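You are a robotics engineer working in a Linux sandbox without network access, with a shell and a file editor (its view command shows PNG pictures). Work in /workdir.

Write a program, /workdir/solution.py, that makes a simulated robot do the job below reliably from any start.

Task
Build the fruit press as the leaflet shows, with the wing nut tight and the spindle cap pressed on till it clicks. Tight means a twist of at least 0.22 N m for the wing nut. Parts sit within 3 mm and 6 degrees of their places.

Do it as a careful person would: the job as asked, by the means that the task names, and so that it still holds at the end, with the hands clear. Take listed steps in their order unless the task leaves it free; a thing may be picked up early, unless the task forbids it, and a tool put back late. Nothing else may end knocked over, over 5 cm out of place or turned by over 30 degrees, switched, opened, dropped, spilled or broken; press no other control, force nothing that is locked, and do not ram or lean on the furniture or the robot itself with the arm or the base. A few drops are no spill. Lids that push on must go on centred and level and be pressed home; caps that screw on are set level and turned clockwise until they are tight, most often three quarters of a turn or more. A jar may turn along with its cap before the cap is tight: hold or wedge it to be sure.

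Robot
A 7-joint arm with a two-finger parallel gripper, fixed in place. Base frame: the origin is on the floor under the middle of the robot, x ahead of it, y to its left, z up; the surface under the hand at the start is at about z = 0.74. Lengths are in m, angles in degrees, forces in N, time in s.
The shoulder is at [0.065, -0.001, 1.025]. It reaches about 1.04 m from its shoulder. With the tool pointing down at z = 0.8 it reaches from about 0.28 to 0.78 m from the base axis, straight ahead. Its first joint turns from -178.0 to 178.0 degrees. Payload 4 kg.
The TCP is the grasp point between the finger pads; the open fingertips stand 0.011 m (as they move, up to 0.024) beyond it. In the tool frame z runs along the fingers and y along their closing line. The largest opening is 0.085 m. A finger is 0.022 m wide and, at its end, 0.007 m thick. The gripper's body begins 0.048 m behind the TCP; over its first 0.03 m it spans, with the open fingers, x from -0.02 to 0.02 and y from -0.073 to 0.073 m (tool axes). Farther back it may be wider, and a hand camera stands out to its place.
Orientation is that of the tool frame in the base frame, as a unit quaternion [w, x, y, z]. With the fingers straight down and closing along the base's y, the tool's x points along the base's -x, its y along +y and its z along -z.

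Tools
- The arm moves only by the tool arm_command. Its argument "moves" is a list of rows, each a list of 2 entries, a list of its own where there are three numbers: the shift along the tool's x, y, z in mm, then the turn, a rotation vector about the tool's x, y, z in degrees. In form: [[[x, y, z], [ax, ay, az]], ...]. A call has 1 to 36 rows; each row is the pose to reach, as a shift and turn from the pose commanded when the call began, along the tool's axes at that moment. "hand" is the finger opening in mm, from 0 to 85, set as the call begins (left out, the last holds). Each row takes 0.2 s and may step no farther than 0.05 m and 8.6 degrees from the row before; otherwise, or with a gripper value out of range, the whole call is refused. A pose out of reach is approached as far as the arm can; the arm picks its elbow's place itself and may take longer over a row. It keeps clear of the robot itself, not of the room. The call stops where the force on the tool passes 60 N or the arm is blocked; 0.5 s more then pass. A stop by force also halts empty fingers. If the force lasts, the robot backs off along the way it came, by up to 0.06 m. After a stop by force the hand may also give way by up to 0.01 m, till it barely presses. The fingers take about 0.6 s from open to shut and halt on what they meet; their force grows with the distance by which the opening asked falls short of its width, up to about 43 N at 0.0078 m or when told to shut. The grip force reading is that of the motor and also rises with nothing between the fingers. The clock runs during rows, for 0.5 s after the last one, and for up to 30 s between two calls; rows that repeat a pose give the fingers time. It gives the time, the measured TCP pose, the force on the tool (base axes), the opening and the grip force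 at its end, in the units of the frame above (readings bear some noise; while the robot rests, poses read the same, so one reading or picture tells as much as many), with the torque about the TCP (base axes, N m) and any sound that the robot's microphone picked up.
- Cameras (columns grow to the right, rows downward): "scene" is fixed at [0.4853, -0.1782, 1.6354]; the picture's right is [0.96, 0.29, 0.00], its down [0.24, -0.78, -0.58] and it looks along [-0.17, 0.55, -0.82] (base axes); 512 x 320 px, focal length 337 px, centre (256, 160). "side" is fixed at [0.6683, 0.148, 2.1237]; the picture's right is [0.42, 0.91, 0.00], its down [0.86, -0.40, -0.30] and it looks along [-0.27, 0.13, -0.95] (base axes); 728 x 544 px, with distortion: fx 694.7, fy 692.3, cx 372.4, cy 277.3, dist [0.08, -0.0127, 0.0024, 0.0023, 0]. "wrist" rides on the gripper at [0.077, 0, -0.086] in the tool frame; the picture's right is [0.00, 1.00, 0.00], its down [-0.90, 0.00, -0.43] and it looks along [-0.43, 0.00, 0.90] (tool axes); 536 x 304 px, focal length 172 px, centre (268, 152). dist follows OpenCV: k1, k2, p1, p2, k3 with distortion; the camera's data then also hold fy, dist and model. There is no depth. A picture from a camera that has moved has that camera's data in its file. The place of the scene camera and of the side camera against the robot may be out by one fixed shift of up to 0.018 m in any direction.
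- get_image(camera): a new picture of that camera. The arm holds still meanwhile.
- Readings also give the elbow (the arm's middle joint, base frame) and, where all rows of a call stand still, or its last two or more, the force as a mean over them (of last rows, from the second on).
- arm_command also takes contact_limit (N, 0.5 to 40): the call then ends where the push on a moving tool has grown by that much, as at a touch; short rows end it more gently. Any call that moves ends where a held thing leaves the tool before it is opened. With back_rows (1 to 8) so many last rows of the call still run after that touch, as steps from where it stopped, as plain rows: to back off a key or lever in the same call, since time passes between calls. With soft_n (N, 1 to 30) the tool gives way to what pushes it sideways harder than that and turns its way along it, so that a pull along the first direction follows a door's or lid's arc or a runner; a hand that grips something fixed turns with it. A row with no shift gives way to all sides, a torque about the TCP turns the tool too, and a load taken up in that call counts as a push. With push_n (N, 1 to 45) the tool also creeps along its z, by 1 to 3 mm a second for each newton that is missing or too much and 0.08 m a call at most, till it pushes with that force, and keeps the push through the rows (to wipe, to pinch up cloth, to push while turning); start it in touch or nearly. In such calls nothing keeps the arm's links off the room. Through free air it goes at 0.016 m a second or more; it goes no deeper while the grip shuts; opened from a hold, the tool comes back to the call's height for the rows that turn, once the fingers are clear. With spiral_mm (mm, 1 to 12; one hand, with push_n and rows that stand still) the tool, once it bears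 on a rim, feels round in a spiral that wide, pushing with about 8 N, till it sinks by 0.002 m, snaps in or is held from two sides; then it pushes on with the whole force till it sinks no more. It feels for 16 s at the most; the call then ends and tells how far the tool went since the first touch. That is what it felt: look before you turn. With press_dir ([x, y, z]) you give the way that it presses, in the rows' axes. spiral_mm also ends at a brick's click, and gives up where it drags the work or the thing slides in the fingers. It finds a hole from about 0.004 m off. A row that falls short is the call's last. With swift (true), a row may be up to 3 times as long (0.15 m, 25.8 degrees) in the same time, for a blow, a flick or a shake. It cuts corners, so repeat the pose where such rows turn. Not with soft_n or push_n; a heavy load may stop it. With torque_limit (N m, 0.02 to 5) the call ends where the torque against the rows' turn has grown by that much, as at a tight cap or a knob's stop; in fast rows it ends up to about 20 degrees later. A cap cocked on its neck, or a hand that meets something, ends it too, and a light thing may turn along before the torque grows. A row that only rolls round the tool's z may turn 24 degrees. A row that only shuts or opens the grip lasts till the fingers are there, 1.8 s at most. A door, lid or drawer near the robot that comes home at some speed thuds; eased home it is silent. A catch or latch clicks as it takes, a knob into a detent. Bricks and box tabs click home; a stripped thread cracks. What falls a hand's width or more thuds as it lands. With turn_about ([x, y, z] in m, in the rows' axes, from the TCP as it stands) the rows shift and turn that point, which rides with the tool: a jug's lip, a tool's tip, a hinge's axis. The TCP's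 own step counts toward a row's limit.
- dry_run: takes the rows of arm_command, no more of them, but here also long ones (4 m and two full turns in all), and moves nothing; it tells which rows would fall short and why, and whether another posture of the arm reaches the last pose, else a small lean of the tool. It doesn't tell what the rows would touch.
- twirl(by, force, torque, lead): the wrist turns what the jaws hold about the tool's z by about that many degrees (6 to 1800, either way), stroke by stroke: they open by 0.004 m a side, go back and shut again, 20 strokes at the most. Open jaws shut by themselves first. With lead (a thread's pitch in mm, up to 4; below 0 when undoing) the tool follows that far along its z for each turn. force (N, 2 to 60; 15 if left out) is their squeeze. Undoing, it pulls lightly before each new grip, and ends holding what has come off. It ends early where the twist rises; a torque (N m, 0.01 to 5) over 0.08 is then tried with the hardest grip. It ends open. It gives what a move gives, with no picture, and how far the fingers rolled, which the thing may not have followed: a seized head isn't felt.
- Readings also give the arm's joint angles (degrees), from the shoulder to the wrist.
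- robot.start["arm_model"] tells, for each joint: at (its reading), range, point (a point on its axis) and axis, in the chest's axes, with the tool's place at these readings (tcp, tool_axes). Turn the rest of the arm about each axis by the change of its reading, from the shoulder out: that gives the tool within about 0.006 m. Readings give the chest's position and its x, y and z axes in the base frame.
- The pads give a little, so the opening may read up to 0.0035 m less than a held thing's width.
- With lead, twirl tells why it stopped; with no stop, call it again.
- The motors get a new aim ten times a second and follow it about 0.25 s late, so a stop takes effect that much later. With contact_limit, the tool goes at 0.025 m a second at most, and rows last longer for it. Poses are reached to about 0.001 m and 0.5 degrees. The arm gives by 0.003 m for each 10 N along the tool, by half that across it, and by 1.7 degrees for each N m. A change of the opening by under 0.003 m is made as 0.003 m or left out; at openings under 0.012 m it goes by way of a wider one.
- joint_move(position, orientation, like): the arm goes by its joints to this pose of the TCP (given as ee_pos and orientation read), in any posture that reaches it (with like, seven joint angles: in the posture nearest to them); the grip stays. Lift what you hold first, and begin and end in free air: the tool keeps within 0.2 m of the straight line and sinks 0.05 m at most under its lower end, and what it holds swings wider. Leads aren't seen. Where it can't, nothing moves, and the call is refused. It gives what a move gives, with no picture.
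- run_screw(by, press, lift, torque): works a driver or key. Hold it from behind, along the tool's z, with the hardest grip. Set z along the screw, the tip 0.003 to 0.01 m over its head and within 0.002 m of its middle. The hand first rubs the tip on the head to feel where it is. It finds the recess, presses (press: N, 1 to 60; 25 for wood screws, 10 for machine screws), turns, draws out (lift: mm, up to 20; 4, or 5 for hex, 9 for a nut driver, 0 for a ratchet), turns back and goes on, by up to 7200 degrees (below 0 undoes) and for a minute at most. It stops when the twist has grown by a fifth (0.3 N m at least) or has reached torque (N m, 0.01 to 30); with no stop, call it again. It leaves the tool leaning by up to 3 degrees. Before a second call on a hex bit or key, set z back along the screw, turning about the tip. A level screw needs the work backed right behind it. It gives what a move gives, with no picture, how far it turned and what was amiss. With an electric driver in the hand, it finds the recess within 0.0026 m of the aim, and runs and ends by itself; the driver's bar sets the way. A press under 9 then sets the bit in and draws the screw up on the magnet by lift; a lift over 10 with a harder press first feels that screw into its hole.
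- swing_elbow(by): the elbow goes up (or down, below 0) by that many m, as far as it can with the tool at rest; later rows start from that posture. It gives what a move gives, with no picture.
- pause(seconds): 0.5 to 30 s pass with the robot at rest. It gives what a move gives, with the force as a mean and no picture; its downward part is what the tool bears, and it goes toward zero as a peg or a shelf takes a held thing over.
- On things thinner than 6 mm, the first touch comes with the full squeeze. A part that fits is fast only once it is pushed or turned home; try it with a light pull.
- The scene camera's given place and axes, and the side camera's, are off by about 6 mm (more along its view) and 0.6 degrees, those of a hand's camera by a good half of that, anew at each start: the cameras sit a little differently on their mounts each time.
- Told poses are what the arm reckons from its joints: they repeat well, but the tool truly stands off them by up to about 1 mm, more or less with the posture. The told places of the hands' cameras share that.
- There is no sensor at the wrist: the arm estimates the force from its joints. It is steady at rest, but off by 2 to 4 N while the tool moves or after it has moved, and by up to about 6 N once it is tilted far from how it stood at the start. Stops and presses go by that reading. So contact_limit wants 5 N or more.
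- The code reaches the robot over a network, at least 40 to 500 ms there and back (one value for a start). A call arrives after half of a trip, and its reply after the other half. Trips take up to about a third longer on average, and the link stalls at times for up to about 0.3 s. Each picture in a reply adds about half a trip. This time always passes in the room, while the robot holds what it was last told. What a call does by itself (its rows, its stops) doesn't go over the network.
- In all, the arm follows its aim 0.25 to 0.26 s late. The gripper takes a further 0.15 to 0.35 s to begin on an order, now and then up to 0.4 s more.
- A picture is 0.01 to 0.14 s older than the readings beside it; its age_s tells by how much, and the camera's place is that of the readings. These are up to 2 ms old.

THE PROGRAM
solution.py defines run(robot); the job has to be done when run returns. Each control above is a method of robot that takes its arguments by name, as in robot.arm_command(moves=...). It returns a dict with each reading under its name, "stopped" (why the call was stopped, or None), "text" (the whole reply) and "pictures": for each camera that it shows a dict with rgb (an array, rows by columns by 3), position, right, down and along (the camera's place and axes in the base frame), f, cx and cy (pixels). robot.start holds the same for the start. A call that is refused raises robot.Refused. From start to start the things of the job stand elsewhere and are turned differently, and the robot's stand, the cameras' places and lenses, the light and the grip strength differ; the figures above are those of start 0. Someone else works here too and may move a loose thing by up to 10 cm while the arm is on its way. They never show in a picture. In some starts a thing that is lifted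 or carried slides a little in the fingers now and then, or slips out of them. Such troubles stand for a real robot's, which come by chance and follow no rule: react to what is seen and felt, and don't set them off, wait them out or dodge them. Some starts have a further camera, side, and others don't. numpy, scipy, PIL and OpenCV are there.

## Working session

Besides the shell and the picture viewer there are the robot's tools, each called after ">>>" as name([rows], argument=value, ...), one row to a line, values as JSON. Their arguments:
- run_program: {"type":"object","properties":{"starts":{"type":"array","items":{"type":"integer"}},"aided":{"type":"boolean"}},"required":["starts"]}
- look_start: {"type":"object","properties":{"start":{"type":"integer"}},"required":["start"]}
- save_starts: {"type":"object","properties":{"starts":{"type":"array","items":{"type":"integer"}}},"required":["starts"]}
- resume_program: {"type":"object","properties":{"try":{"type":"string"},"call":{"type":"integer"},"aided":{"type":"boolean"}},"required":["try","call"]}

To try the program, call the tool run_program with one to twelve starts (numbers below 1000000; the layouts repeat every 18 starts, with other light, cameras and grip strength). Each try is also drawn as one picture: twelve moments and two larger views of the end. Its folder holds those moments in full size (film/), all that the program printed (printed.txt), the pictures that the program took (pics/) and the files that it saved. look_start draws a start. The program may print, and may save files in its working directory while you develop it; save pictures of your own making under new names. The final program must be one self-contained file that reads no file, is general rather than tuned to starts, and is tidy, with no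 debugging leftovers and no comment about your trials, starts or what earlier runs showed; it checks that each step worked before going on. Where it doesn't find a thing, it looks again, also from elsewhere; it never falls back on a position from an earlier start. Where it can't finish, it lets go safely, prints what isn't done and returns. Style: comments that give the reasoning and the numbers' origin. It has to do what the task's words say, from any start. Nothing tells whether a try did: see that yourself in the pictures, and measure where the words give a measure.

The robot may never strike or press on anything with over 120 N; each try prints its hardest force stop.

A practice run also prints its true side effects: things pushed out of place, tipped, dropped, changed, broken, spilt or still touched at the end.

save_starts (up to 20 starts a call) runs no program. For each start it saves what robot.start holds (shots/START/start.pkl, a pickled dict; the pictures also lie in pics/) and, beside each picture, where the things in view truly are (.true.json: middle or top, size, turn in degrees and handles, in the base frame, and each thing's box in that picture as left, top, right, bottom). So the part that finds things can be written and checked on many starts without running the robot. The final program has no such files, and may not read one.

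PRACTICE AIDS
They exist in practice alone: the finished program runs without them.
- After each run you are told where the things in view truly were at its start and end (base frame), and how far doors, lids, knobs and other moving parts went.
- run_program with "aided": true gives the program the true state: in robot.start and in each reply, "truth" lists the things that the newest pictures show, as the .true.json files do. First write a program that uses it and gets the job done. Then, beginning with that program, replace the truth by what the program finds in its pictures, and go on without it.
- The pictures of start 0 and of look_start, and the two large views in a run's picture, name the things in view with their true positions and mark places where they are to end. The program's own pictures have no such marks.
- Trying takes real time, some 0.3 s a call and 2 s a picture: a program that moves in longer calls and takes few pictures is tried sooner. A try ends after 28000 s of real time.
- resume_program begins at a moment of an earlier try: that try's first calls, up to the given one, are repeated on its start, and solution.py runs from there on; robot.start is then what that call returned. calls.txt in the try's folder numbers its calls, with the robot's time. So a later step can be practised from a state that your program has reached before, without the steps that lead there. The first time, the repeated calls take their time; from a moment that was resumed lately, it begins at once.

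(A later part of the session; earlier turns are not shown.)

>>> resume_program(try="runs/009_start0", call=226)

```text
start 0: the program ran to its end; ended at 474 s after 47 calls; force stops 0; side effects: none; picture: runs/010_start0/film.png
truly, at the start (base frame, m): press stand middle [0.337, 0.479, 0.847], turned -45.0 degrees; drain disc middle [0.146, 0.418, 0.752], turned -35.0 degrees; pressing plate middle [0.551, 0.105, 0.782], turned -156.0 degrees; basket hoop middle [0.061, 0.736, 0.748], turned -133.0 degrees; pressing block middle [0.426, 0.34, 0.75], turned -136.0 degrees; thrust collar middle [0.205, 0.57, 0.745], turned -10.0 degrees; oak stave middle [0.22, 0.682, 0.793], turned -53.0 degrees; oak stave middle [0.491, 0.283, 0.793], turned -45.0 degrees; oak stave middle [0.115, 0.602, 0.793], turned -53.0 degrees; oak stave middle [0.397, 0.19, 0.793], turned -45.0 degrees; oak stave middle [0.522, 0.314, 0.793], turned -45.0 degrees; oak stave middle [0.15, 0.629, 0.793], turned -53.0 degrees; oak stave middle [0.428, 0.221, 0.793], turned -45.0 degrees; oak stave middle [0.045, 0.549, 0.793], turned -53.0 degrees; oak stave middle [0.185, 0.656, 0.793], turned -53.0 degrees; oak stave middle [0.459, 0.252, 0.793], turned -45.0 degrees
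truly, at the end (base frame, m): press stand middle [0.337, 0.479, 0.847], turned -45.0 degrees; drain disc middle [0.346, 0.489, 0.794], turned -85.0 degrees; pressing plate middle [0.552, 0.105, 0.782], turned -143.0 degrees; basket hoop middle [0.346, 0.487, 0.872], turned -133.0 degrees; pressing block middle [0.426, 0.34, 0.75], turned -136.0 degrees; thrust collar middle [0.205, 0.57, 0.745], turned -10.0 degrees; oak stave middle [0.29, 0.473, 0.829], turned -75.0 degrees; oak stave middle [0.387, 0.529, 0.829], turned -45.0 degrees; oak stave middle [0.361, 0.432, 0.829], turned 16.0 degrees; oak stave middle [0.305, 0.529, 0.829], turned -135.0 degrees; oak stave middle [0.402, 0.503, 0.829], turned -75.0 degrees; oak stave middle [0.331, 0.432, 0.829], turned -15.0 degrees; oak stave middle [0.331, 0.544, 0.829], turned 15.0 degrees; oak stave middle [0.402, 0.473, 0.829], turned -105.0 degrees; oak stave middle [0.305, 0.447, 0.829], turned -45.0 degrees; oak stave middle [0.361, 0.544, 0.829], turned -15.0 degrees
```

```bash
cd /workdir; d=$(ls -d runs/* | tail -1); echo $d; cat $d/log.txt | cut -c1-300; ls $d/pics | grep png | xargs; tail -2 $d/calls.txt
```

```text
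runs/010_start0
start t 409.6 [0.3482, 0.4881, 1.012] F [-0.2, -0.8, 0.9] T [0.09, 0.0, 0.05] gap 0.0 34.5 j7 143.8 ['taken']
turn 0 180 t 415.2 [0.3486, 0.4884, 0.9791] F [-0.1, -1.8, 5.5] T [-0.03, -0.05, 0.03] gap 0.0 32.9 j7 -21.2 []
regrip t 423.6 [0.3466, 0.4881, 0.9744] F [0.7, -2.4, 1.0] T [-0.22, -0.06, -0.02] gap 0.011 42.8 j7 120.3 []
turn 1 61 t 427.9 [0.3452, 0.489, 0.9731] F [0.9, -1.1, -0.5] T [0.18, 0.11, 0.1] gap 0.011 42.7 j7 64.5 ['stopped in row 5: the torque grew by the amount asked; the commanded pose is now the measured one']
more t 429.1 [0.3452, 0.4891, 0.9732] F [0.6, -0.4, -1.1] T [0.15, 0.06, 0.32] gap 0.011 43.1 j7 62.2 []
more t 430.1 [0.3453, 0.4892, 0.9732] F [1.0, -0.3, -0.1] T [0.02, 0.08, 0.25] gap 0.0118 43.5 j7 59.7 []
more t 431.0 [0.3454, 0.4892, 0.9732] F [1.2, 0.5, -0.3] T [-0.21, 0.15, 0.17] gap 0.0118 42.8 j7 56.9 []
more t 431.9 [0.3455, 0.4892, 0.9731] F [1.4, 1.3, -0.1] T [-0.19, 0.17, 0.15] gap 0.0118 42.9 j7 54.2 []
more t 432.9 [0.3456, 0.4893, 0.9731] F [1.4, 1.0, -0.2] T [-0.13, 0.09, 0.15] gap 0.0118 43.1 j7 51.3 []
open t 434.4 [0.3456, 0.4893, 0.9732] F [0.8, 0.6, -0.1] T [-0.14, 0.09, 0.0] gap 0.0502 0.0 j7 51.3 []
cap [0.63574289 0.27746591 0.755     ]
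cap [0.64839836 0.28004884 0.756     ] [255 136  22  16 253]
cap [0.64955495 0.28037784 0.756     ] [252 145  22  19 300]
cap t 447.0 [0.6494, 0.2797, 0.7665] F [2.0, -0.5, 0.1] T [0.16, 0.28, 0.01] gap 0.0209 43.1 j7 -14.1 []
cap on t 456.4 [0.346, 0.488, 0.9726] F [0.0, -0.1, 1.5] T [-0.01, 0.08, 0.01] gap 0.0209 43.0 j7 -52.3 ['stopped in row 11: CONTACT']
press t 457.9 [0.3459, 0.4881, 0.9726] F [0.0, -0.3, 3.8] T [0.0, 0.09, 0.02] gap 0.0209 42.8 j7 -52.3 []
press t 459.1 [0.3458, 0.4882, 0.9725] F [-0.1, -0.6, 5.3] T [-0.01, 0.09, 0.01] gap 0.0209 42.9 j7 -52.4 []
press t 460.2 [0.3458, 0.4881, 0.9725] F [-0.2, 0.3, 6.5] T [0.02, 0.1, 0.02] gap 0.0209 42.8 j7 -52.3 []
press t 461.4 [0.3458, 0.4882, 0.9724] F [-0.5, -1.5, 9.6] T [-0.03, 0.09, 0.02] gap 0.0209 42.8 j7 -52.4 []
press t 462.5 [0.3455, 0.4876, 0.9715] F [-1.8, -2.3, 11.5] T [-0.2, 0.16, 0.05] gap 0.0209 43.2 j7 -52.3 ['heard: snap']
press t 463.6 [0.3455, 0.4877, 0.9715] F [-2.2, -2.8, 13.3] T [-0.29, 0.1, 0.07] gap 0.0209 43.1 j7 -52.4 []
press t 464.9 [0.3455, 0.4876, 0.9715] F [-2.5, -3.7, 16.2] T [-0.24, 0.14, 0.09] gap 0.0209 42.6 j7 -52.3 []
press t 466.0 [0.3455, 0.4876, 0.9715] F [-2.6, -3.9, 17.6] T [-0.27, 0.12, 0.1] gap 0.0209 42.9 j7 -52.3 []
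press t 467.1 [0.3455, 0.4876, 0.9715] F [-2.7, -4.4, 19.0] T [-0.26, 0.13, 0.09] gap 0.0209 43.0 j7 -52.4 []
ease t 468.4 [0.3456, 0.4877, 0.9715] F [-1.8, -0.6, 1.0] T [-0.07, 0.04, 0.1] gap 0.0209 42.8 j7 -52.2 []
268_wrist.png 276_wrist.png 284_wrist.png 285_side.png 288_wrist.png 290_wrist.png 296_wrist.png 299_wrist.png 301_wrist.png 312_wrist.png 316_wrist.png 318_wrist.png
272 473.5 s arm_command
273 473.8 s get_image
```

View /workdir/runs/010_start0/film.png

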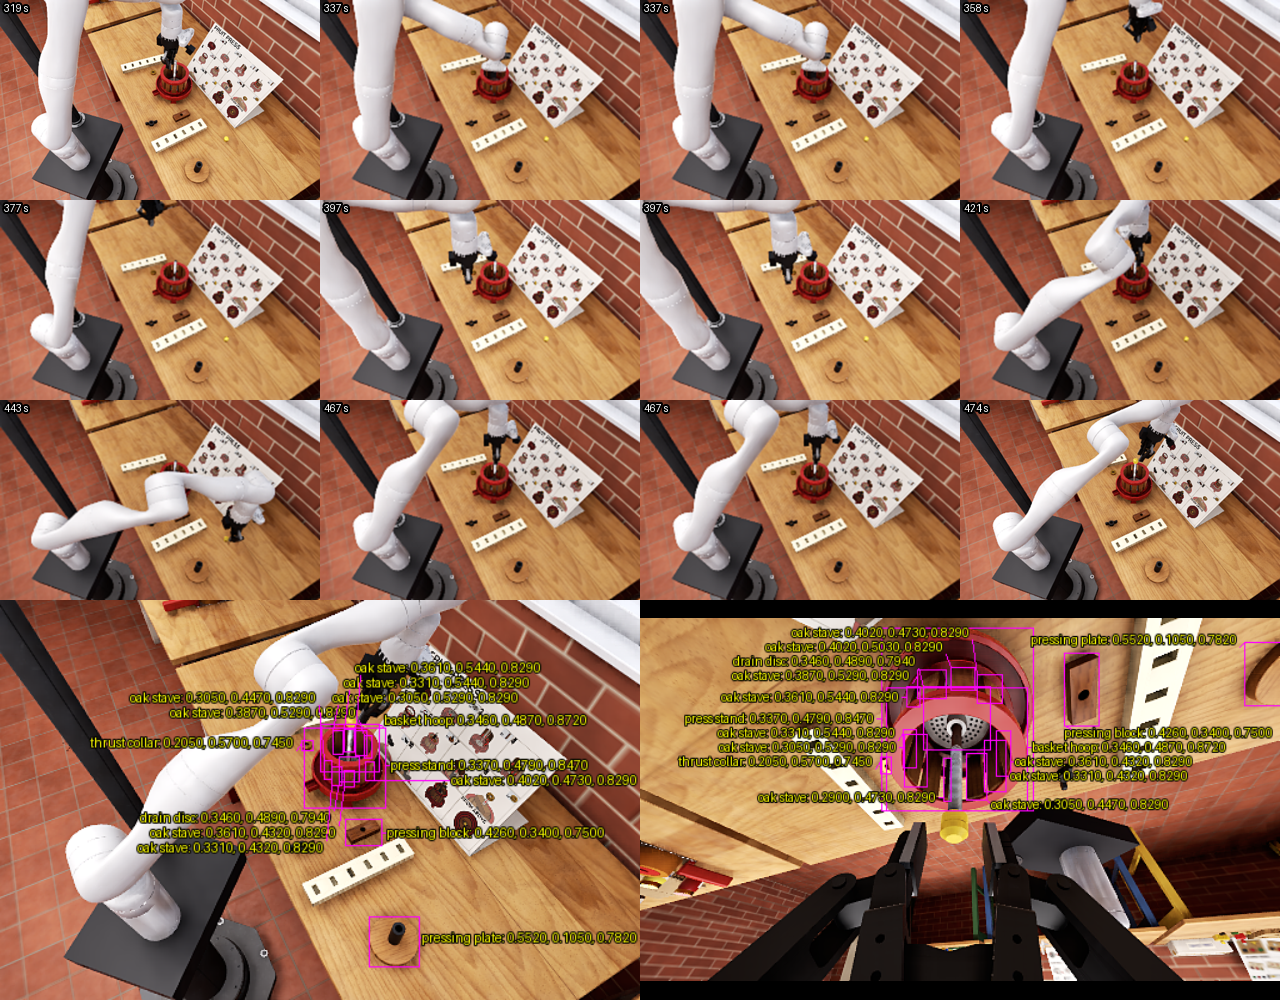

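```bash
cd /workdir; paste <(sed -n 172,228p runs/009_start0/calls.txt) <(sed -n 172,228p runs/010_start0/calls.txt) | cut -c1-150 | head -24
```

```text
172 316.6 s arm_command	172 316.6 s arm_command
173 318.7 s arm_command	173 318.7 s arm_command
174 319.0 s get_image	174 319.0 s get_image
175 321.6 s arm_command	175 321.6 s arm_command
176 324.2 s arm_command	176 324.2 s arm_command
177 325.9 s arm_command	177 325.9 s arm_command
178 326.2 s get_image	178 326.2 s get_image
179 328.2 s arm_command	179 328.2 s arm_command
180 331.3 s arm_command	180 330.2 s arm_command
181 334.3 s arm_command	181 333.1 s arm_command
182 335.2 s arm_command	182 334.1 s arm_command
183 335.5 s get_image	183 334.3 s get_image
184 342.8 s arm_command	184 337.0 s arm_command
185 343.0 s get_image	185 337.2 s get_image
186 344.5 s arm_command	186 338.7 s arm_command
187 345.5 s arm_command	187 339.6 s arm_command
188 347.0 s arm_command	188 341.0 s arm_command
189 351.9 s arm_command	189 346.1 s arm_command
190 353.5 s arm_command	190 347.7 s arm_command
191 353.8 s get_image	191 347.9 s get_image
192 355.0 s arm_command	192 349.2 s arm_command
193 356.4 s arm_command	193 351.0 s arm_command
194 359.1 s arm_command	194 353.7 s arm_command
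195 362.4 s arm_command	195 357.6 s arm_command
```

```bash
cd /workdir; ls; ls dev runs shots | head -100; wc -l dev/*.py
```

```text
dev
pics
runs
shots
solution.py
start0
v
dev:
base.py
cal0.npy
e1.py
e2.py
e3.py
e4.py
e5.py
e6.py
e7.py
e8.py
hand.py
m1.py
m1b.py
m2.py
m3.py
m4.py
meas.py

runs:
002_start0
003_start0
005_start0
006_start0
007_start0
007_start5
008_start0
009_start0
010_start0

shots:
0
1
10
1013
11
12
13
14
15
16
17
18
2
23
3
4
41
5
6
7
8
9
  107 dev/base.py
   25 dev/e1.py
   31 dev/e2.py
   46 dev/e3.py
   29 dev/e4.py
   17 dev/e5.py
   34 dev/e6.py
   24 dev/e7.py
   32 dev/e8.py
   43 dev/hand.py
   24 dev/m1.py
   24 dev/m1b.py
   17 dev/m2.py
   22 dev/m3.py
   34 dev/m4.py
   50 dev/meas.py
  559 total
```

```bash
cd /workdir; cat dev/base.py dev/hand.py dev/e6.py dev/e7.py dev/e8.py
```

```text
import numpy as np, cv2, pickle, json, time
from scipy.spatial.transform import Rotation as Rot

def quat_R(q):
    return Rot.from_quat([q[1], q[2], q[3], q[0]]).as_matrix()
def R_quat(R):
    x,y,z,w = Rot.from_matrix(R).as_quat()
    return [float(w),float(x),float(y),float(z)]
def rz(a):
    c,s=np.cos(np.radians(a)),np.sin(np.radians(a))
    return np.array([[c,-s,0],[s,c,0],[0,0,1.]])
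DOWN=np.array([[-1.,0,0],[0,1,0],[0,0,-1]])
def down(yaw,pitch=0):
    # yaw: heading (camera looks outward along it); pitch>0 tilts fingers toward heading
    return rz(yaw)@Rot.from_euler('y',-pitch,degrees=True).as_matrix()@DOWN

class Cam:
    def __init__(s,p):
        s.rgb=p.get('rgb'); s.pos=np.array(p['position'],float)
        s.R=np.array([p['right'],p['down'],p['along']],float)
        s.fx=p['f']; s.fy=p.get('fy',p['f']); s.cx=p['cx']; s.cy=p['cy']
        s.dist=np.array(p.get('dist',[0]*5),float)
    def project(s,P):
        q=(np.asarray(P,float)-s.pos)@s.R.T
        x=q[...,0]/q[...,2]; y=q[...,1]/q[...,2]
        if s.dist.any():
            k1,k2,p1,p2,k3=s.dist; r2=x*x+y*y; g=1+r2*(k1+r2*(k2+r2*k3))
            x,y=x*g+2*p1*x*y+p2*(r2+2*x*x), y*g+p1*(r2+2*y*y)+2*p2*x*y
        return np.stack([s.fx*x+s.cx,s.fy*y+s.cy],-1)
    def ray(s,uv):
        uv=np.asarray(uv,float)
        x=(uv[...,0]-s.cx)/s.fx; y=(uv[...,1]-s.cy)/s.fy
        if s.dist.any():
            x0,y0=x.copy(),y.copy(); k1,k2,p1,p2,k3=s.dist
            for _ in range(8):
                r2=x*x+y*y; g=1+r2*(k1+r2*(k2+r2*k3))
                x,y=(x0-2*p1*x*y-p2*(r2+2*x*x))/g,(y0-p1*(r2+2*y*y)-2*p2*x*y)/g
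        return np.stack([x,y,np.ones_like(x)],-1)@s.R
    def on_z(s,uv,z):
        d=s.ray(uv); return s.pos+d*((z-s.pos[2])/d[...,2])[...,None]
def triang(obs):
    A=np.zeros((3,3)); b=np.zeros(3)
    for c,uv in obs:
        d=c.ray(uv); d=d/np.linalg.norm(d); M=np.eye(3)-np.outer(d,d); A+=M; b+=M@c.pos
    return np.linalg.solve(A,b)

class Arm:
    def __init__(s,robot):
        s.robot=robot; s.r=robot.start
        s.p=np.array(s.r['ee_pos'],float); s.R=quat_R(s.r['orientation'])
    def meas(s):
        return np.array(s.r['ee_pos'],float),quat_R(s.r['orientation'])
    def rows(s,poses):
        return [[(1000*s.R.T@(p-s.p)).tolist(), Rot.from_matrix(s.R.T@R).as_rotvec(degrees=True).tolist()] for p,R in poses]
    def path(s,p,R,step=0.04,turn=8.0,p0=None,R0=None):
        p0=s.p if p0 is None else p0; R0=s.R if R0 is None else R0
        rv=Rot.from_matrix(R0.T@R).as_rotvec()
        n=max(1,int(np.ceil(max(np.linalg.norm(p-p0)/step,np.degrees(np.linalg.norm(rv))/turn))))
        return [(p0+(p-p0)*k/n,R0@Rot.from_rotvec(rv*k/n).as_matrix()) for k in range(1,n+1)]
    def run(s,poses,**kw):
        for i in range(0,len(poses),20):
            ch=poses[i:i+20]
            s.r=s.robot.arm_command(moves=s.rows(ch),**kw)
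            if s.r['stopped'] or any(k in kw for k in('push_n','soft_n')):
                s.p,s.R=s.meas()
                if s.r['stopped']: return s.r
            else: s.p,s.R=ch[-1]
        return s.r
    def go(s,p,R=None,step=0.04,hold=0,**kw):
        p=np.array(p,float); R=s.R if R is None else R
        return s.run(s.path(p,R,step)+[(p,R)]*hold,**kw)
    def pic(s,cam='wrist'):
        r=s.robot.get_image(camera=cam)
        return r['pictures'][cam]

SH=np.array([0.06,0,1.025])
def lean_R(psi,lean=(0,0)):
    """heading psi, tool z tipped toward the horizontal vector lean (deg)"""
    return Rot.from_rotvec([lean[1],-lean[0],0],degrees=True).as_matrix()@rz(psi)@DOWN
def split_R(R):
    z=R[:,2]; h=np.hypot(z[0],z[1]); a=np.degrees(np.arctan2(h,-z[2]))
    lean=z[:2]/h*a if h>1e-9 else np.zeros(2)
    M=Rot.from_rotvec([lean[1],-lean[0],0],degrees=True).as_matrix().T@R@DOWN.T
    return np.degrees(np.arctan2(M[1,0],M[0,0])),lean
def posture(p,R):
    W=p-0.3095*R[:,2]; v=W-SH; d=np.linalg.norm(v); u=v/d
    dd=min(d,0.7349); a,b=0.4208,0.3143
    x=(a*a-b*b+dd*dd)/(2*dd); n=np.array([0,0,1.])-u[2]*u; n/=np.linalg.norm(n)
    E=SH+u*x+n*np.sqrt(max(a*a-x*x,0)); f=W-E; f/=np.linalg.norm(f)
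    return d,np.degrees(np.arccos(f@R[:,2])),np.degrees(np.arctan2(f@R[:,1],f@R[:,0]))
def wrap(a): return (a+180)%360-180
def travel(a,p,R,hold=0,step=0.04,**kw):
    p=np.array(p,float)
    s0,l0=split_R(a.R); s1,l1=split_R(R)
    j0=a.r['joint angles'][6]; j1=posture(p,R)[2]
    az=lambda q:np.degrees(np.arctan2(q[1],q[0]-0.06))
    want=(j1-j0)+az(p)-az(a.p)
    ds=want+wrap(s1-s0-want)
    n=max(1,int(np.ceil(max(np.linalg.norm(p-a.p)/step,(abs(ds)+np.linalg.norm(l1-l0))/8))))
    poses=[(a.p+(p-a.p)*k/n,lean_R(s0+ds*k/n,l0+(l1-l0)*k/n)) for k in range(1,n+1)]
    r=a.run(poses+[(p,R)]*hold,**kw)
    pm,Rm=a.meas()
    if np.linalg.norm(pm-a.p)>0.004: print('short',pm-a.p,r['text']); a.p,a.R=pm,Rm
    return r
def err(a):
    pm,Rm=a.meas()
    return np.round(1000*(pm-a.p),1),np.round(Rot.from_matrix(Rm@a.R.T).as_rotvec(degrees=True),2)
class Hand:
    def __init__(s,robot):
        s.robot=robot; s.take(robot.start); s.p,s.R=s.pm,s.Rm
    def take(s,r):
        s.r=r; s.pm=np.array(r['ee_pos'],float); s.Rm=quat_R(r['orientation']); s.f=np.array(r['ft_force']); return r
    def sync(s,r): s.take(r); s.p,s.R=s.pm,s.Rm; return r
    def send(s,poses,**kw):
        for i in range(0,len(poses),36):
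            rows=[[(1000*s.R.T@(p-s.p)).tolist(), Rot.from_matrix(s.R.T@R).as_rotvec(degrees=True).tolist()] for p,R in poses[i:i+36]]
            s.take(s.robot.arm_command(moves=rows,**kw)); s.p,s.R=poses[i:i+36][-1]
            if s.r['stopped'] or 'push_n' in kw or 'soft_n' in kw or 'out of reach' in s.r['text']:
                s.p,s.R=s.pm,s.Rm; break
            if np.linalg.norm(s.pm-s.p)<0.002:
                s.p=s.p+0.2*(s.pm-s.p); s.R=Rot.from_rotvec(0.2*Rot.from_matrix(s.Rm@s.R.T).as_rotvec()).as_matrix()@s.R
        return s.r
    def line(s,p,R=None,step=0.04,hold=0,**kw):
        p=np.array(p,float); R=s.R if R is None else R
        rv=Rot.from_matrix(s.R.T@R).as_rotvec()
        n=max(1,int(np.ceil(max(np.linalg.norm(p-s.p)/step,np.degrees(np.linalg.norm(rv))/8))))
        return s.send([(s.p+(p-s.p)*k/n,s.R@Rot.from_rotvec(rv*k/n).as_matrix()) for k in range(1,n+1)]+[(p,R)]*hold,**kw)
    def travel(s,p,R,**kw):
        p=np.array(p,float); s0,l0=split_R(s.R); s1,l1=split_R(R)
        az=lambda q:np.degrees(np.arctan2(q[1],q[0]-0.06))
        want=(posture(p,R)[2]-s.r['joint angles'][6])+az(p)-az(s.p)
        ds=want+wrap(s1-s0-want)
        n=max(1,int(np.ceil(max(np.linalg.norm(p-s.p)/0.04,(abs(ds)+np.linalg.norm(l1-l0))/8))))
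        return s.send([(s.p+(p-s.p)*k/n,lean_R(s0+ds*k/n,l0+(l1-l0)*k/n)) for k in range(1,n+1)],**kw)
    def err(s,p,R): return np.round(1000*(s.pm-p),1),np.round(Rot.from_matrix(s.Rm@R.T).as_rotvec(degrees=True),2)
    def grip(s,mm): return s.send([(s.p,s.R)],hand=mm)
    def up(s,z,**kw): return s.line([s.p[0],s.p[1],z],**kw)
    def log(s,name):
        r=s.r; say(name,'t',r['t'],r['ee_pos'],'F',r['ft_force'],'T',r['ft_torque'],'gap',r['finger_gap'],r['grasp_force'],'j7',r['joint angles'][6],[l.replace('the force on the tool changed by as much as was asked','CONTACT').replace("; the commanded pose now lies on the row's line, as far along as the tool got",'') for l in r['text'].split('\n') if l.split(':')[0] not in('t','ee_pos','orientation','ft_force','ft_torque','finger_gap','grasp_force','joint angles','elbow','chest position','chest axes',"joints allow a turn about the tool's z of",'mean force')])
    def pic(s,cam='wrist'):
        r=s.robot.get_image(camera=cam); s.truth=r.get('truth'); return r['pictures'][cam]
    def true(s,name):
        t=s.truth['things'] if isinstance(s.truth,dict) else s.truth
        return [x for x in t if x['name']==name]
def say(*a):
    with open('log.txt','a') as f: print(*a,file=f)
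def U(a): return rz(a)[:,0]
def Z(z): return np.array([0,0,z])
def brief(ts): return [(t['centre'],t['yaw'],t['tilt'],t['foot_top_z']) for t in ts]
S=np.array([0.3468,0.4883,0]); SYAW=-45
def run(robot):
    h=Hand(robot)
    D=np.array([0.1464,0.4187,0])
    R=down(150,38); off=-0.006*U(150)
    h.travel(D+Z(0.9),R,hand=50); h.line(D+off+Z(0.7715),R,step=0.02)
    h.grip(0); h.log('gripped'); h.up(1.0); R=down(100,38); off=-0.006*U(100)
    h.travel(S+off+Z(1.0),R); h.line(S+off+Z(0.992),R)
    h.line(S+off+Z(0.805),R,step=0.01,contact_limit=8); h.log('seat')
    h.grip(36); h.line(h.p-0.04*R[:,2],R); h.up(1.0)
    A=np.array([0.5223,0.3143,0]); B=np.array([0.2203,0.6823,0])
    Ps=[(A-0.044*k*U(45),45) for k in range(6)]+[(B-0.044*k*U(37.1),37) for k in range(6)]
    for k,(P,ry) in enumerate(Ps):
        slot=15+30*k; g=0.014; ox=0.0085
        pit=-12 if (k%6)<2 else 0
        R=down(ry+180,pit); Rv=down(ry+180)
        sg=1 if np.cos(np.radians(slot-55))>0.3 else -1     # camera outside on the far side, else inside
        o=sg*ox*Rv[:,0]-0.0237*R[:,2]
        h.travel(P+o+Z(0.90),R,hand=36)
        h.line(P+o+Z(0.841-g),R,step=0.02); h.grip(0); h.log('stave grip')
        h.up(h.p[2]+0.03,step=0.01); h.up(1.0)
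        hd=slot+180 if sg>0 else slot
        R=down(hd,pit); T=S+(0.058+ox)*U(slot)-0.0237*R[:,2]; z0=0.796+0.095-g
        h.travel(S+0.12*U(slot)+Z(1.0) if 100<slot<370 else S+0.06*U(slot)+Z(1.0) ,R) if False else None
        h.up(1.08); h.travel(T+Z(1.06),R); h.line(T+Z(z0+0.003),R); h.log('over slot')
        h.line(T+Z(z0-0.02),R,step=0.002,contact_limit=10); h.log('in'); say('slot',slot,'depth',round((T[2]+z0-h.pm[2])*1000,1))
        if k in(1,11): h.pic()
        h.grip(24); h.up(0.98,step=0.02); h.log('out'); h.up(1.0)
    h.pic(); say(brief(h.true('oak stave')))
    H=np.array([0.0612,0.7358,0]); R=down(170,0); y=R[:,1]; y=y*np.sign(-y@H)
    h.travel(H+0.061*y+Z(0.9),R,hand=36); h.line(H+0.061*y+Z(0.80),R); h.pic(); say(brief(h.true('basket hoop')))
    h.line(H+0.061*y+Z(0.757-0.012+0.0237),R,step=0.01); h.grip(0); h.log('hoop'); h.up(0.85,step=0.02); h.pic(); h.log('hoop up'); say(brief(h.true('basket hoop')))
    h.up(0.95); h.travel([0.15,0.55,1.02],R); h.travel(S+0.061*y+Z(1.01),R); h.line(S+0.061*y+Z(0.92),R); h.pic(); say(brief(h.true('basket hoop')))
    h.line(S+0.061*y+Z(0.885),R,step=0.002,contact_limit=10); h.log('hoop on'); h.pic(); say(brief(h.true('basket hoop')))
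    h.grip(24); h.up(1.0); h.pic(); say(brief(h.true('basket hoop')),brief(h.true('oak stave')))
def run(robot):
    h=Hand(robot)
    P=np.array([0.5517,0.1042,0]); R=down(150,38); off=-0.003*U(150)
    h.travel([0.3,0.3,1.05],down(150),hand=45)
    h.travel(P+off+Z(0.92),R); h.line(P+off+Z(0.828),R,step=0.02); h.pic(); say(brief(h.true('pressing plate')))
    h.grip(0); h.log('plate'); h.up(1.06); R=down(100,38); off=-0.003*U(100)
    h.travel(S+off+Z(1.06),R); h.line(S+off+Z(1.047),R); h.pic(); say(brief(h.true('pressing plate')))
    h.line(S+off+Z(0.885),R,step=0.01,contact_limit=8); h.log('seat'); h.pic(); say(brief(h.true('pressing plate')))
    h.grip(36); h.line(h.p-0.04*R[:,2],R); h.up(1.02)
    P=np.array([0.4268,0.340,0]); R=down(-136+360)
    h.travel(P+Z(0.95),R,hand=50); h.line(P+Z(0.80),R); h.pic(); say(brief(h.true('pressing block')))
    h.line(P+Z(0.7665),R,step=0.02); h.grip(0); h.log('block'); h.up(1.0); R=down(135)
    h.travel(S+Z(1.0),R); h.line(S+Z(0.985),R); h.pic(); say(brief(h.true('pressing block')))
    h.line(S+Z(0.91),R,step=0.005,contact_limit=8); h.log('seat'); h.grip(42); h.up(1.0); h.pic(); say(brief(h.true('pressing block')))
    P=np.array([0.2052,0.570,0]); R=down(135)
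    h.travel(P+Z(1.0),R,hand=46); h.line(P+Z(0.80),R); h.pic(); say(brief(h.true('thrust collar')))
    h.line(P+Z(0.7655),R,step=0.02); h.grip(0); h.log('collar'); h.up(1.0)
    h.travel(S+Z(1.0),R); h.line(S+Z(0.984),R); h.pic(); say(brief(h.true('thrust collar')))
    h.line(S+Z(0.93),R,step=0.005,contact_limit=8); h.log('seat'); h.grip(42); h.up(1.0); h.pic(); say(brief(h.true('thrust collar')))
    P=np.array([0.3012,0.2578,0]); R=down(205)
    h.travel(P+Z(1.0),R,hand=40); h.line(P+Z(0.80),R); h.pic()
    h.line(P+Z(0.7665),R,step=0.02); h.grip(0); h.log('nut'); h.up(1.0); h.pic()
    R=down(30); h.travel(S+Z(1.0),R); h.line(S+Z(0.985),R); h.pic()
    h.line(S+Z(0.94),R,step=0.002,contact_limit=8); h.log('nut on'); h.pic()
def roll(h,deg,step=20,**kw):
    n=int(np.ceil(abs(deg)/step)); p,R=h.p,h.R
    return h.send([(p,R@rz(deg*k/n)) for k in range(1,n+1)],**kw)
def run(robot):
    h=Hand(robot); h.log('start')
    for k in range(24):
        s0=split_R(h.Rm)[0]
        roll(h,180,step=15,push_n=6,torque_limit=0.3); turned=wrap(s0-split_R(h.Rm)[0]-90)+90
        h.log('turn %d %.0f'%(k,turned))
        if h.r['stopped']: break
        z=h.pm[2]; psi=split_R(h.Rm)[0]
        h.grip(70); roll(h,-180); h.line(S+Z(z),down(psi+180)); h.grip(0); h.log('regrip')
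    h.pic()
    for k in range(5):
        roll(h,3,step=3); h.log('more'); 
    h.grip(50); h.log('open'); h.up(1.0); h.pic()
    # cap
    c=Cam(h.pic('side')); im=c.rgb.astype(float); yel=cv2.GaussianBlur(np.minimum(im[...,0],im[...,1])-im[...,2],(0,0),2); v,u=np.unravel_index(yel.argmax(),yel.shape)
    P=c.on_z([u,v],0.755); say('cap',P); P[2]=0; R=down(205)
    h.travel(P+Z(1.0),R,hand=50); 
    for k in range(2):
        h.line(P+Z(0.82),R); p=h.pic(); c=Cam(p); x=np.array([2.67,-0.63,0.12,-5.83,4.9,-6.52])*1e-3
        c.cx-=.5;c.cy-=.5;c.pos=c.pos+x[:3]@c.R; c.R=Rot.from_rotvec(x[3:]).as_matrix().T@c.R
        im=c.rgb.astype(float); m=(im[...,1]>0.85*im[...,0])&(im[...,1]-im[...,2]>90)
        n,l,st,ce=cv2.connectedComponentsWithStats(m.astype(np.uint8)); i=1+st[1:,4].argmax(); P=c.on_z(ce[i],0.756); say('cap',P,st[i]); P[2]=0
    h.line(P+Z(0.80),R); h.line(P+Z(0.7665),R,step=0.02); h.grip(0); h.log('cap'); h.up(1.0); h.pic()
    R=down(200); h.travel(S+Z(1.0),R); h.line(S+Z(0.986),R); h.pic()
    h.line(S+Z(0.955),R,step=0.002,contact_limit=8); h.log('cap on'); h.pic()
    for k in range(9):
        h.line(h.p-Z(0.0015),R,hold=1); h.log('press')
        if h.f[2]>35: break
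    h.pic(); h.up(h.pm[2]+0.001); h.log('ease'); h.grip(36); h.up(1.0); h.pic(); h.travel(S+Z(0.99)-0.05*U(200),down(200,40)); h.pic()
```

```bash
cd /workdir; cat dev/meas.py dev/m1.py
```

```text
import sys,glob,os; sys.path.insert(0,'/workdir/dev')
from base import *
from scipy.optimize import least_squares
def load(f):
    p=json.load(open(f[:-4]+'.json')); p['rgb']=cv2.imread(f)[...,::-1].copy()
    c=Cam(p); c.cx-=0.5; c.cy-=0.5; c.name=f
    return c
import copy
def shifted(c,x):
    d=copy.copy(c); d.pos=c.pos+np.asarray(x[:3])@c.R; d.R=Rot.from_rotvec(x[3:6]).as_matrix().T@c.R
    return d
def search(img,uv,nr,span):
    s=np.arange(-span-1,span+1.01,0.5)
    pts=(uv[:,None]+s[None,:,None]*nr[:,None]).astype(np.float32)
    prof=cv2.remap(img,pts[...,0],pts[...,1],cv2.INTER_CUBIC,borderValue=np.nan)
    g=prof[:,3:]-prof[:,:-3]; sc=(s[3:]+s[:-3])/2
    g=np.nan_to_num(g,nan=-1)
    k=np.clip(g.argmax(1),1,g.shape[1]-2); i=np.arange(len(g))
    a,b,c=g[i,k-1],g[i,k],g[i,k+1]
    ok=(b>=a)&(b>=c)&(b>0)
    off=sc[k]+0.25*(a-c)/np.minimum(a-2*b+c,-1e-6)
    return off,np.where(ok,b,0)
def circ(r,z,n=48,sign=1):
    a=np.arange(n)*2*np.pi/n; u=np.c_[np.cos(a),np.sin(a),0*a]
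    return u*r+[0,0,z],np.c_[-u[:,1],u[:,0],0*a],u*sign
def rect(w,h,z,nw=4,nh=2,sign=1):
    P,T,N=[],[],[]
    for s in(1,-1):
        for t in np.linspace(-.3,.3,nw): P.append([t*w,s*h/2,z]);T.append([1,0,0]);N.append([0,s*sign,0])
        for t in np.linspace(-.15,.15,nh): P.append([s*w/2,t*h,z]);T.append([0,1,0]);N.append([s*sign,0,0])
    return np.array(P,float),np.array(T,float),np.array(N,float)
def cat(*ms): return tuple(np.concatenate(x) for x in zip(*ms))
def place(m,R,t): return m[0]@R.T+t,m[1]@R.T,m[2]@R.T
def match(c,img,m,span,thr):
    P,T,N=m; uv=c.project(P); t=c.project(P+1e-4*T)-uv; nr=np.c_[-t[:,1],t[:,0]]; nr/=np.linalg.norm(nr,axis=1)[:,None]
    nr*=np.sign(((c.project(P+1e-4*N)-uv)*nr).sum(1))[:,None]
    off,g=search(img,uv,nr,span)
    return uv+off[:,None]*nr,nr,g>thr
def draw(c,Ps,k=4,pad=15,col=(0,255,0)):
    uv=c.project(Ps); x0,y0=np.maximum(uv.min(0)-pad,0).astype(int); x1,y1=(uv.max(0)+pad).astype(int)
    im=cv2.resize(c.rgb[y0:y1,x0:x1,::-1],None,fx=k,fy=k,interpolation=cv2.INTER_CUBIC)
    for u,v in (uv-[x0,y0]+.5)*k-.5: cv2.circle(im,(int(round(u)),int(round(v))),1,col,-1)
    return im
def sheet(ims,cols,size=400):
    out=[]
    for im in ims:
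        s=size/max(im.shape[:2]); im=cv2.resize(im,None,fx=s,fy=s,interpolation=cv2.INTER_AREA if s<1 else cv2.INTER_CUBIC)
        o=np.zeros((size,size,3),np.uint8); o[:im.shape[0],:im.shape[1]]=im[:size,:size]; out.append(o)
    while len(out)%cols: out.append(np.zeros_like(out[0]))
    return np.vstack([np.hstack(out[i:i+cols]) for i in range(0,len(out),cols)])
from meas import *
np.set_printoptions(suppress=True,linewidth=200)
cams=[load(f) for f in sorted(glob.glob('/workdir/runs/003_start0/pics/*_wrist.png'))[1:]]
def model(x):
    X,Y,yaw,z,r,w,h,ri,ro=x[6:]
    sl=cat(*[place(place(rect(w,h,z),np.eye(3),[0,r,0]),rz(30*k),0) for k in range(12)])
    return place(cat(sl,circ(ri,z),circ(ro,z,sign=-1)),rz(yaw*100),[X,Y,0])
x=np.array([0,0,0,0,0,0,0.3462,0.4882,-.45,0.79,0.059,0.023,0.011,0.048,0.07])
imgs=[255*(c.rgb[...,0].astype(np.float32)/255)**2.2 for c in cams]
for it,span in enumerate([3,3,3,2,2,2,1.5,1.5]):
    use=range(12) if it<2 else range(len(cams))
    ms={i:match(shifted(cams[i],x),imgs[i],model(x),span,12) for i in use}
    def res(x):
        P=model(x)[0]
        return np.concatenate([((shifted(cams[i],x).project(P)-m[0])*m[1]).sum(1)[m[2]] for i,m in ms.items()])
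    s=least_squares(lambda y,x0=x:np.r_[res(y),(y-x0)*(300 if it<3 else 1)],x,loss='cauchy',f_scale=0.4,x_scale=0.001); x=s.x
    print(np.round(x*1000,2),np.median(abs(s.fun)),len(s.fun))
for i,m in ms.items():
    def r1(d):
        P=model(x)[0]+d
        return ((shifted(cams[i],x).project(P)-m[0])*m[1]).sum(1)[m[2]]
    s=least_squares(r1,np.zeros(3),loss='cauchy',f_scale=0.3,x_scale=0.001); print(i,np.round(s.x*1000,2),round(np.median(abs(s.fun)),2),len(s.fun))
np.save('/workdir/dev/cal0.npy',x)
cv2.imwrite('/workdir/v/a.png',sheet([draw(shifted(cams[i],x),model(x)[0]) for i in (0,4,12,17)],4,380))
```

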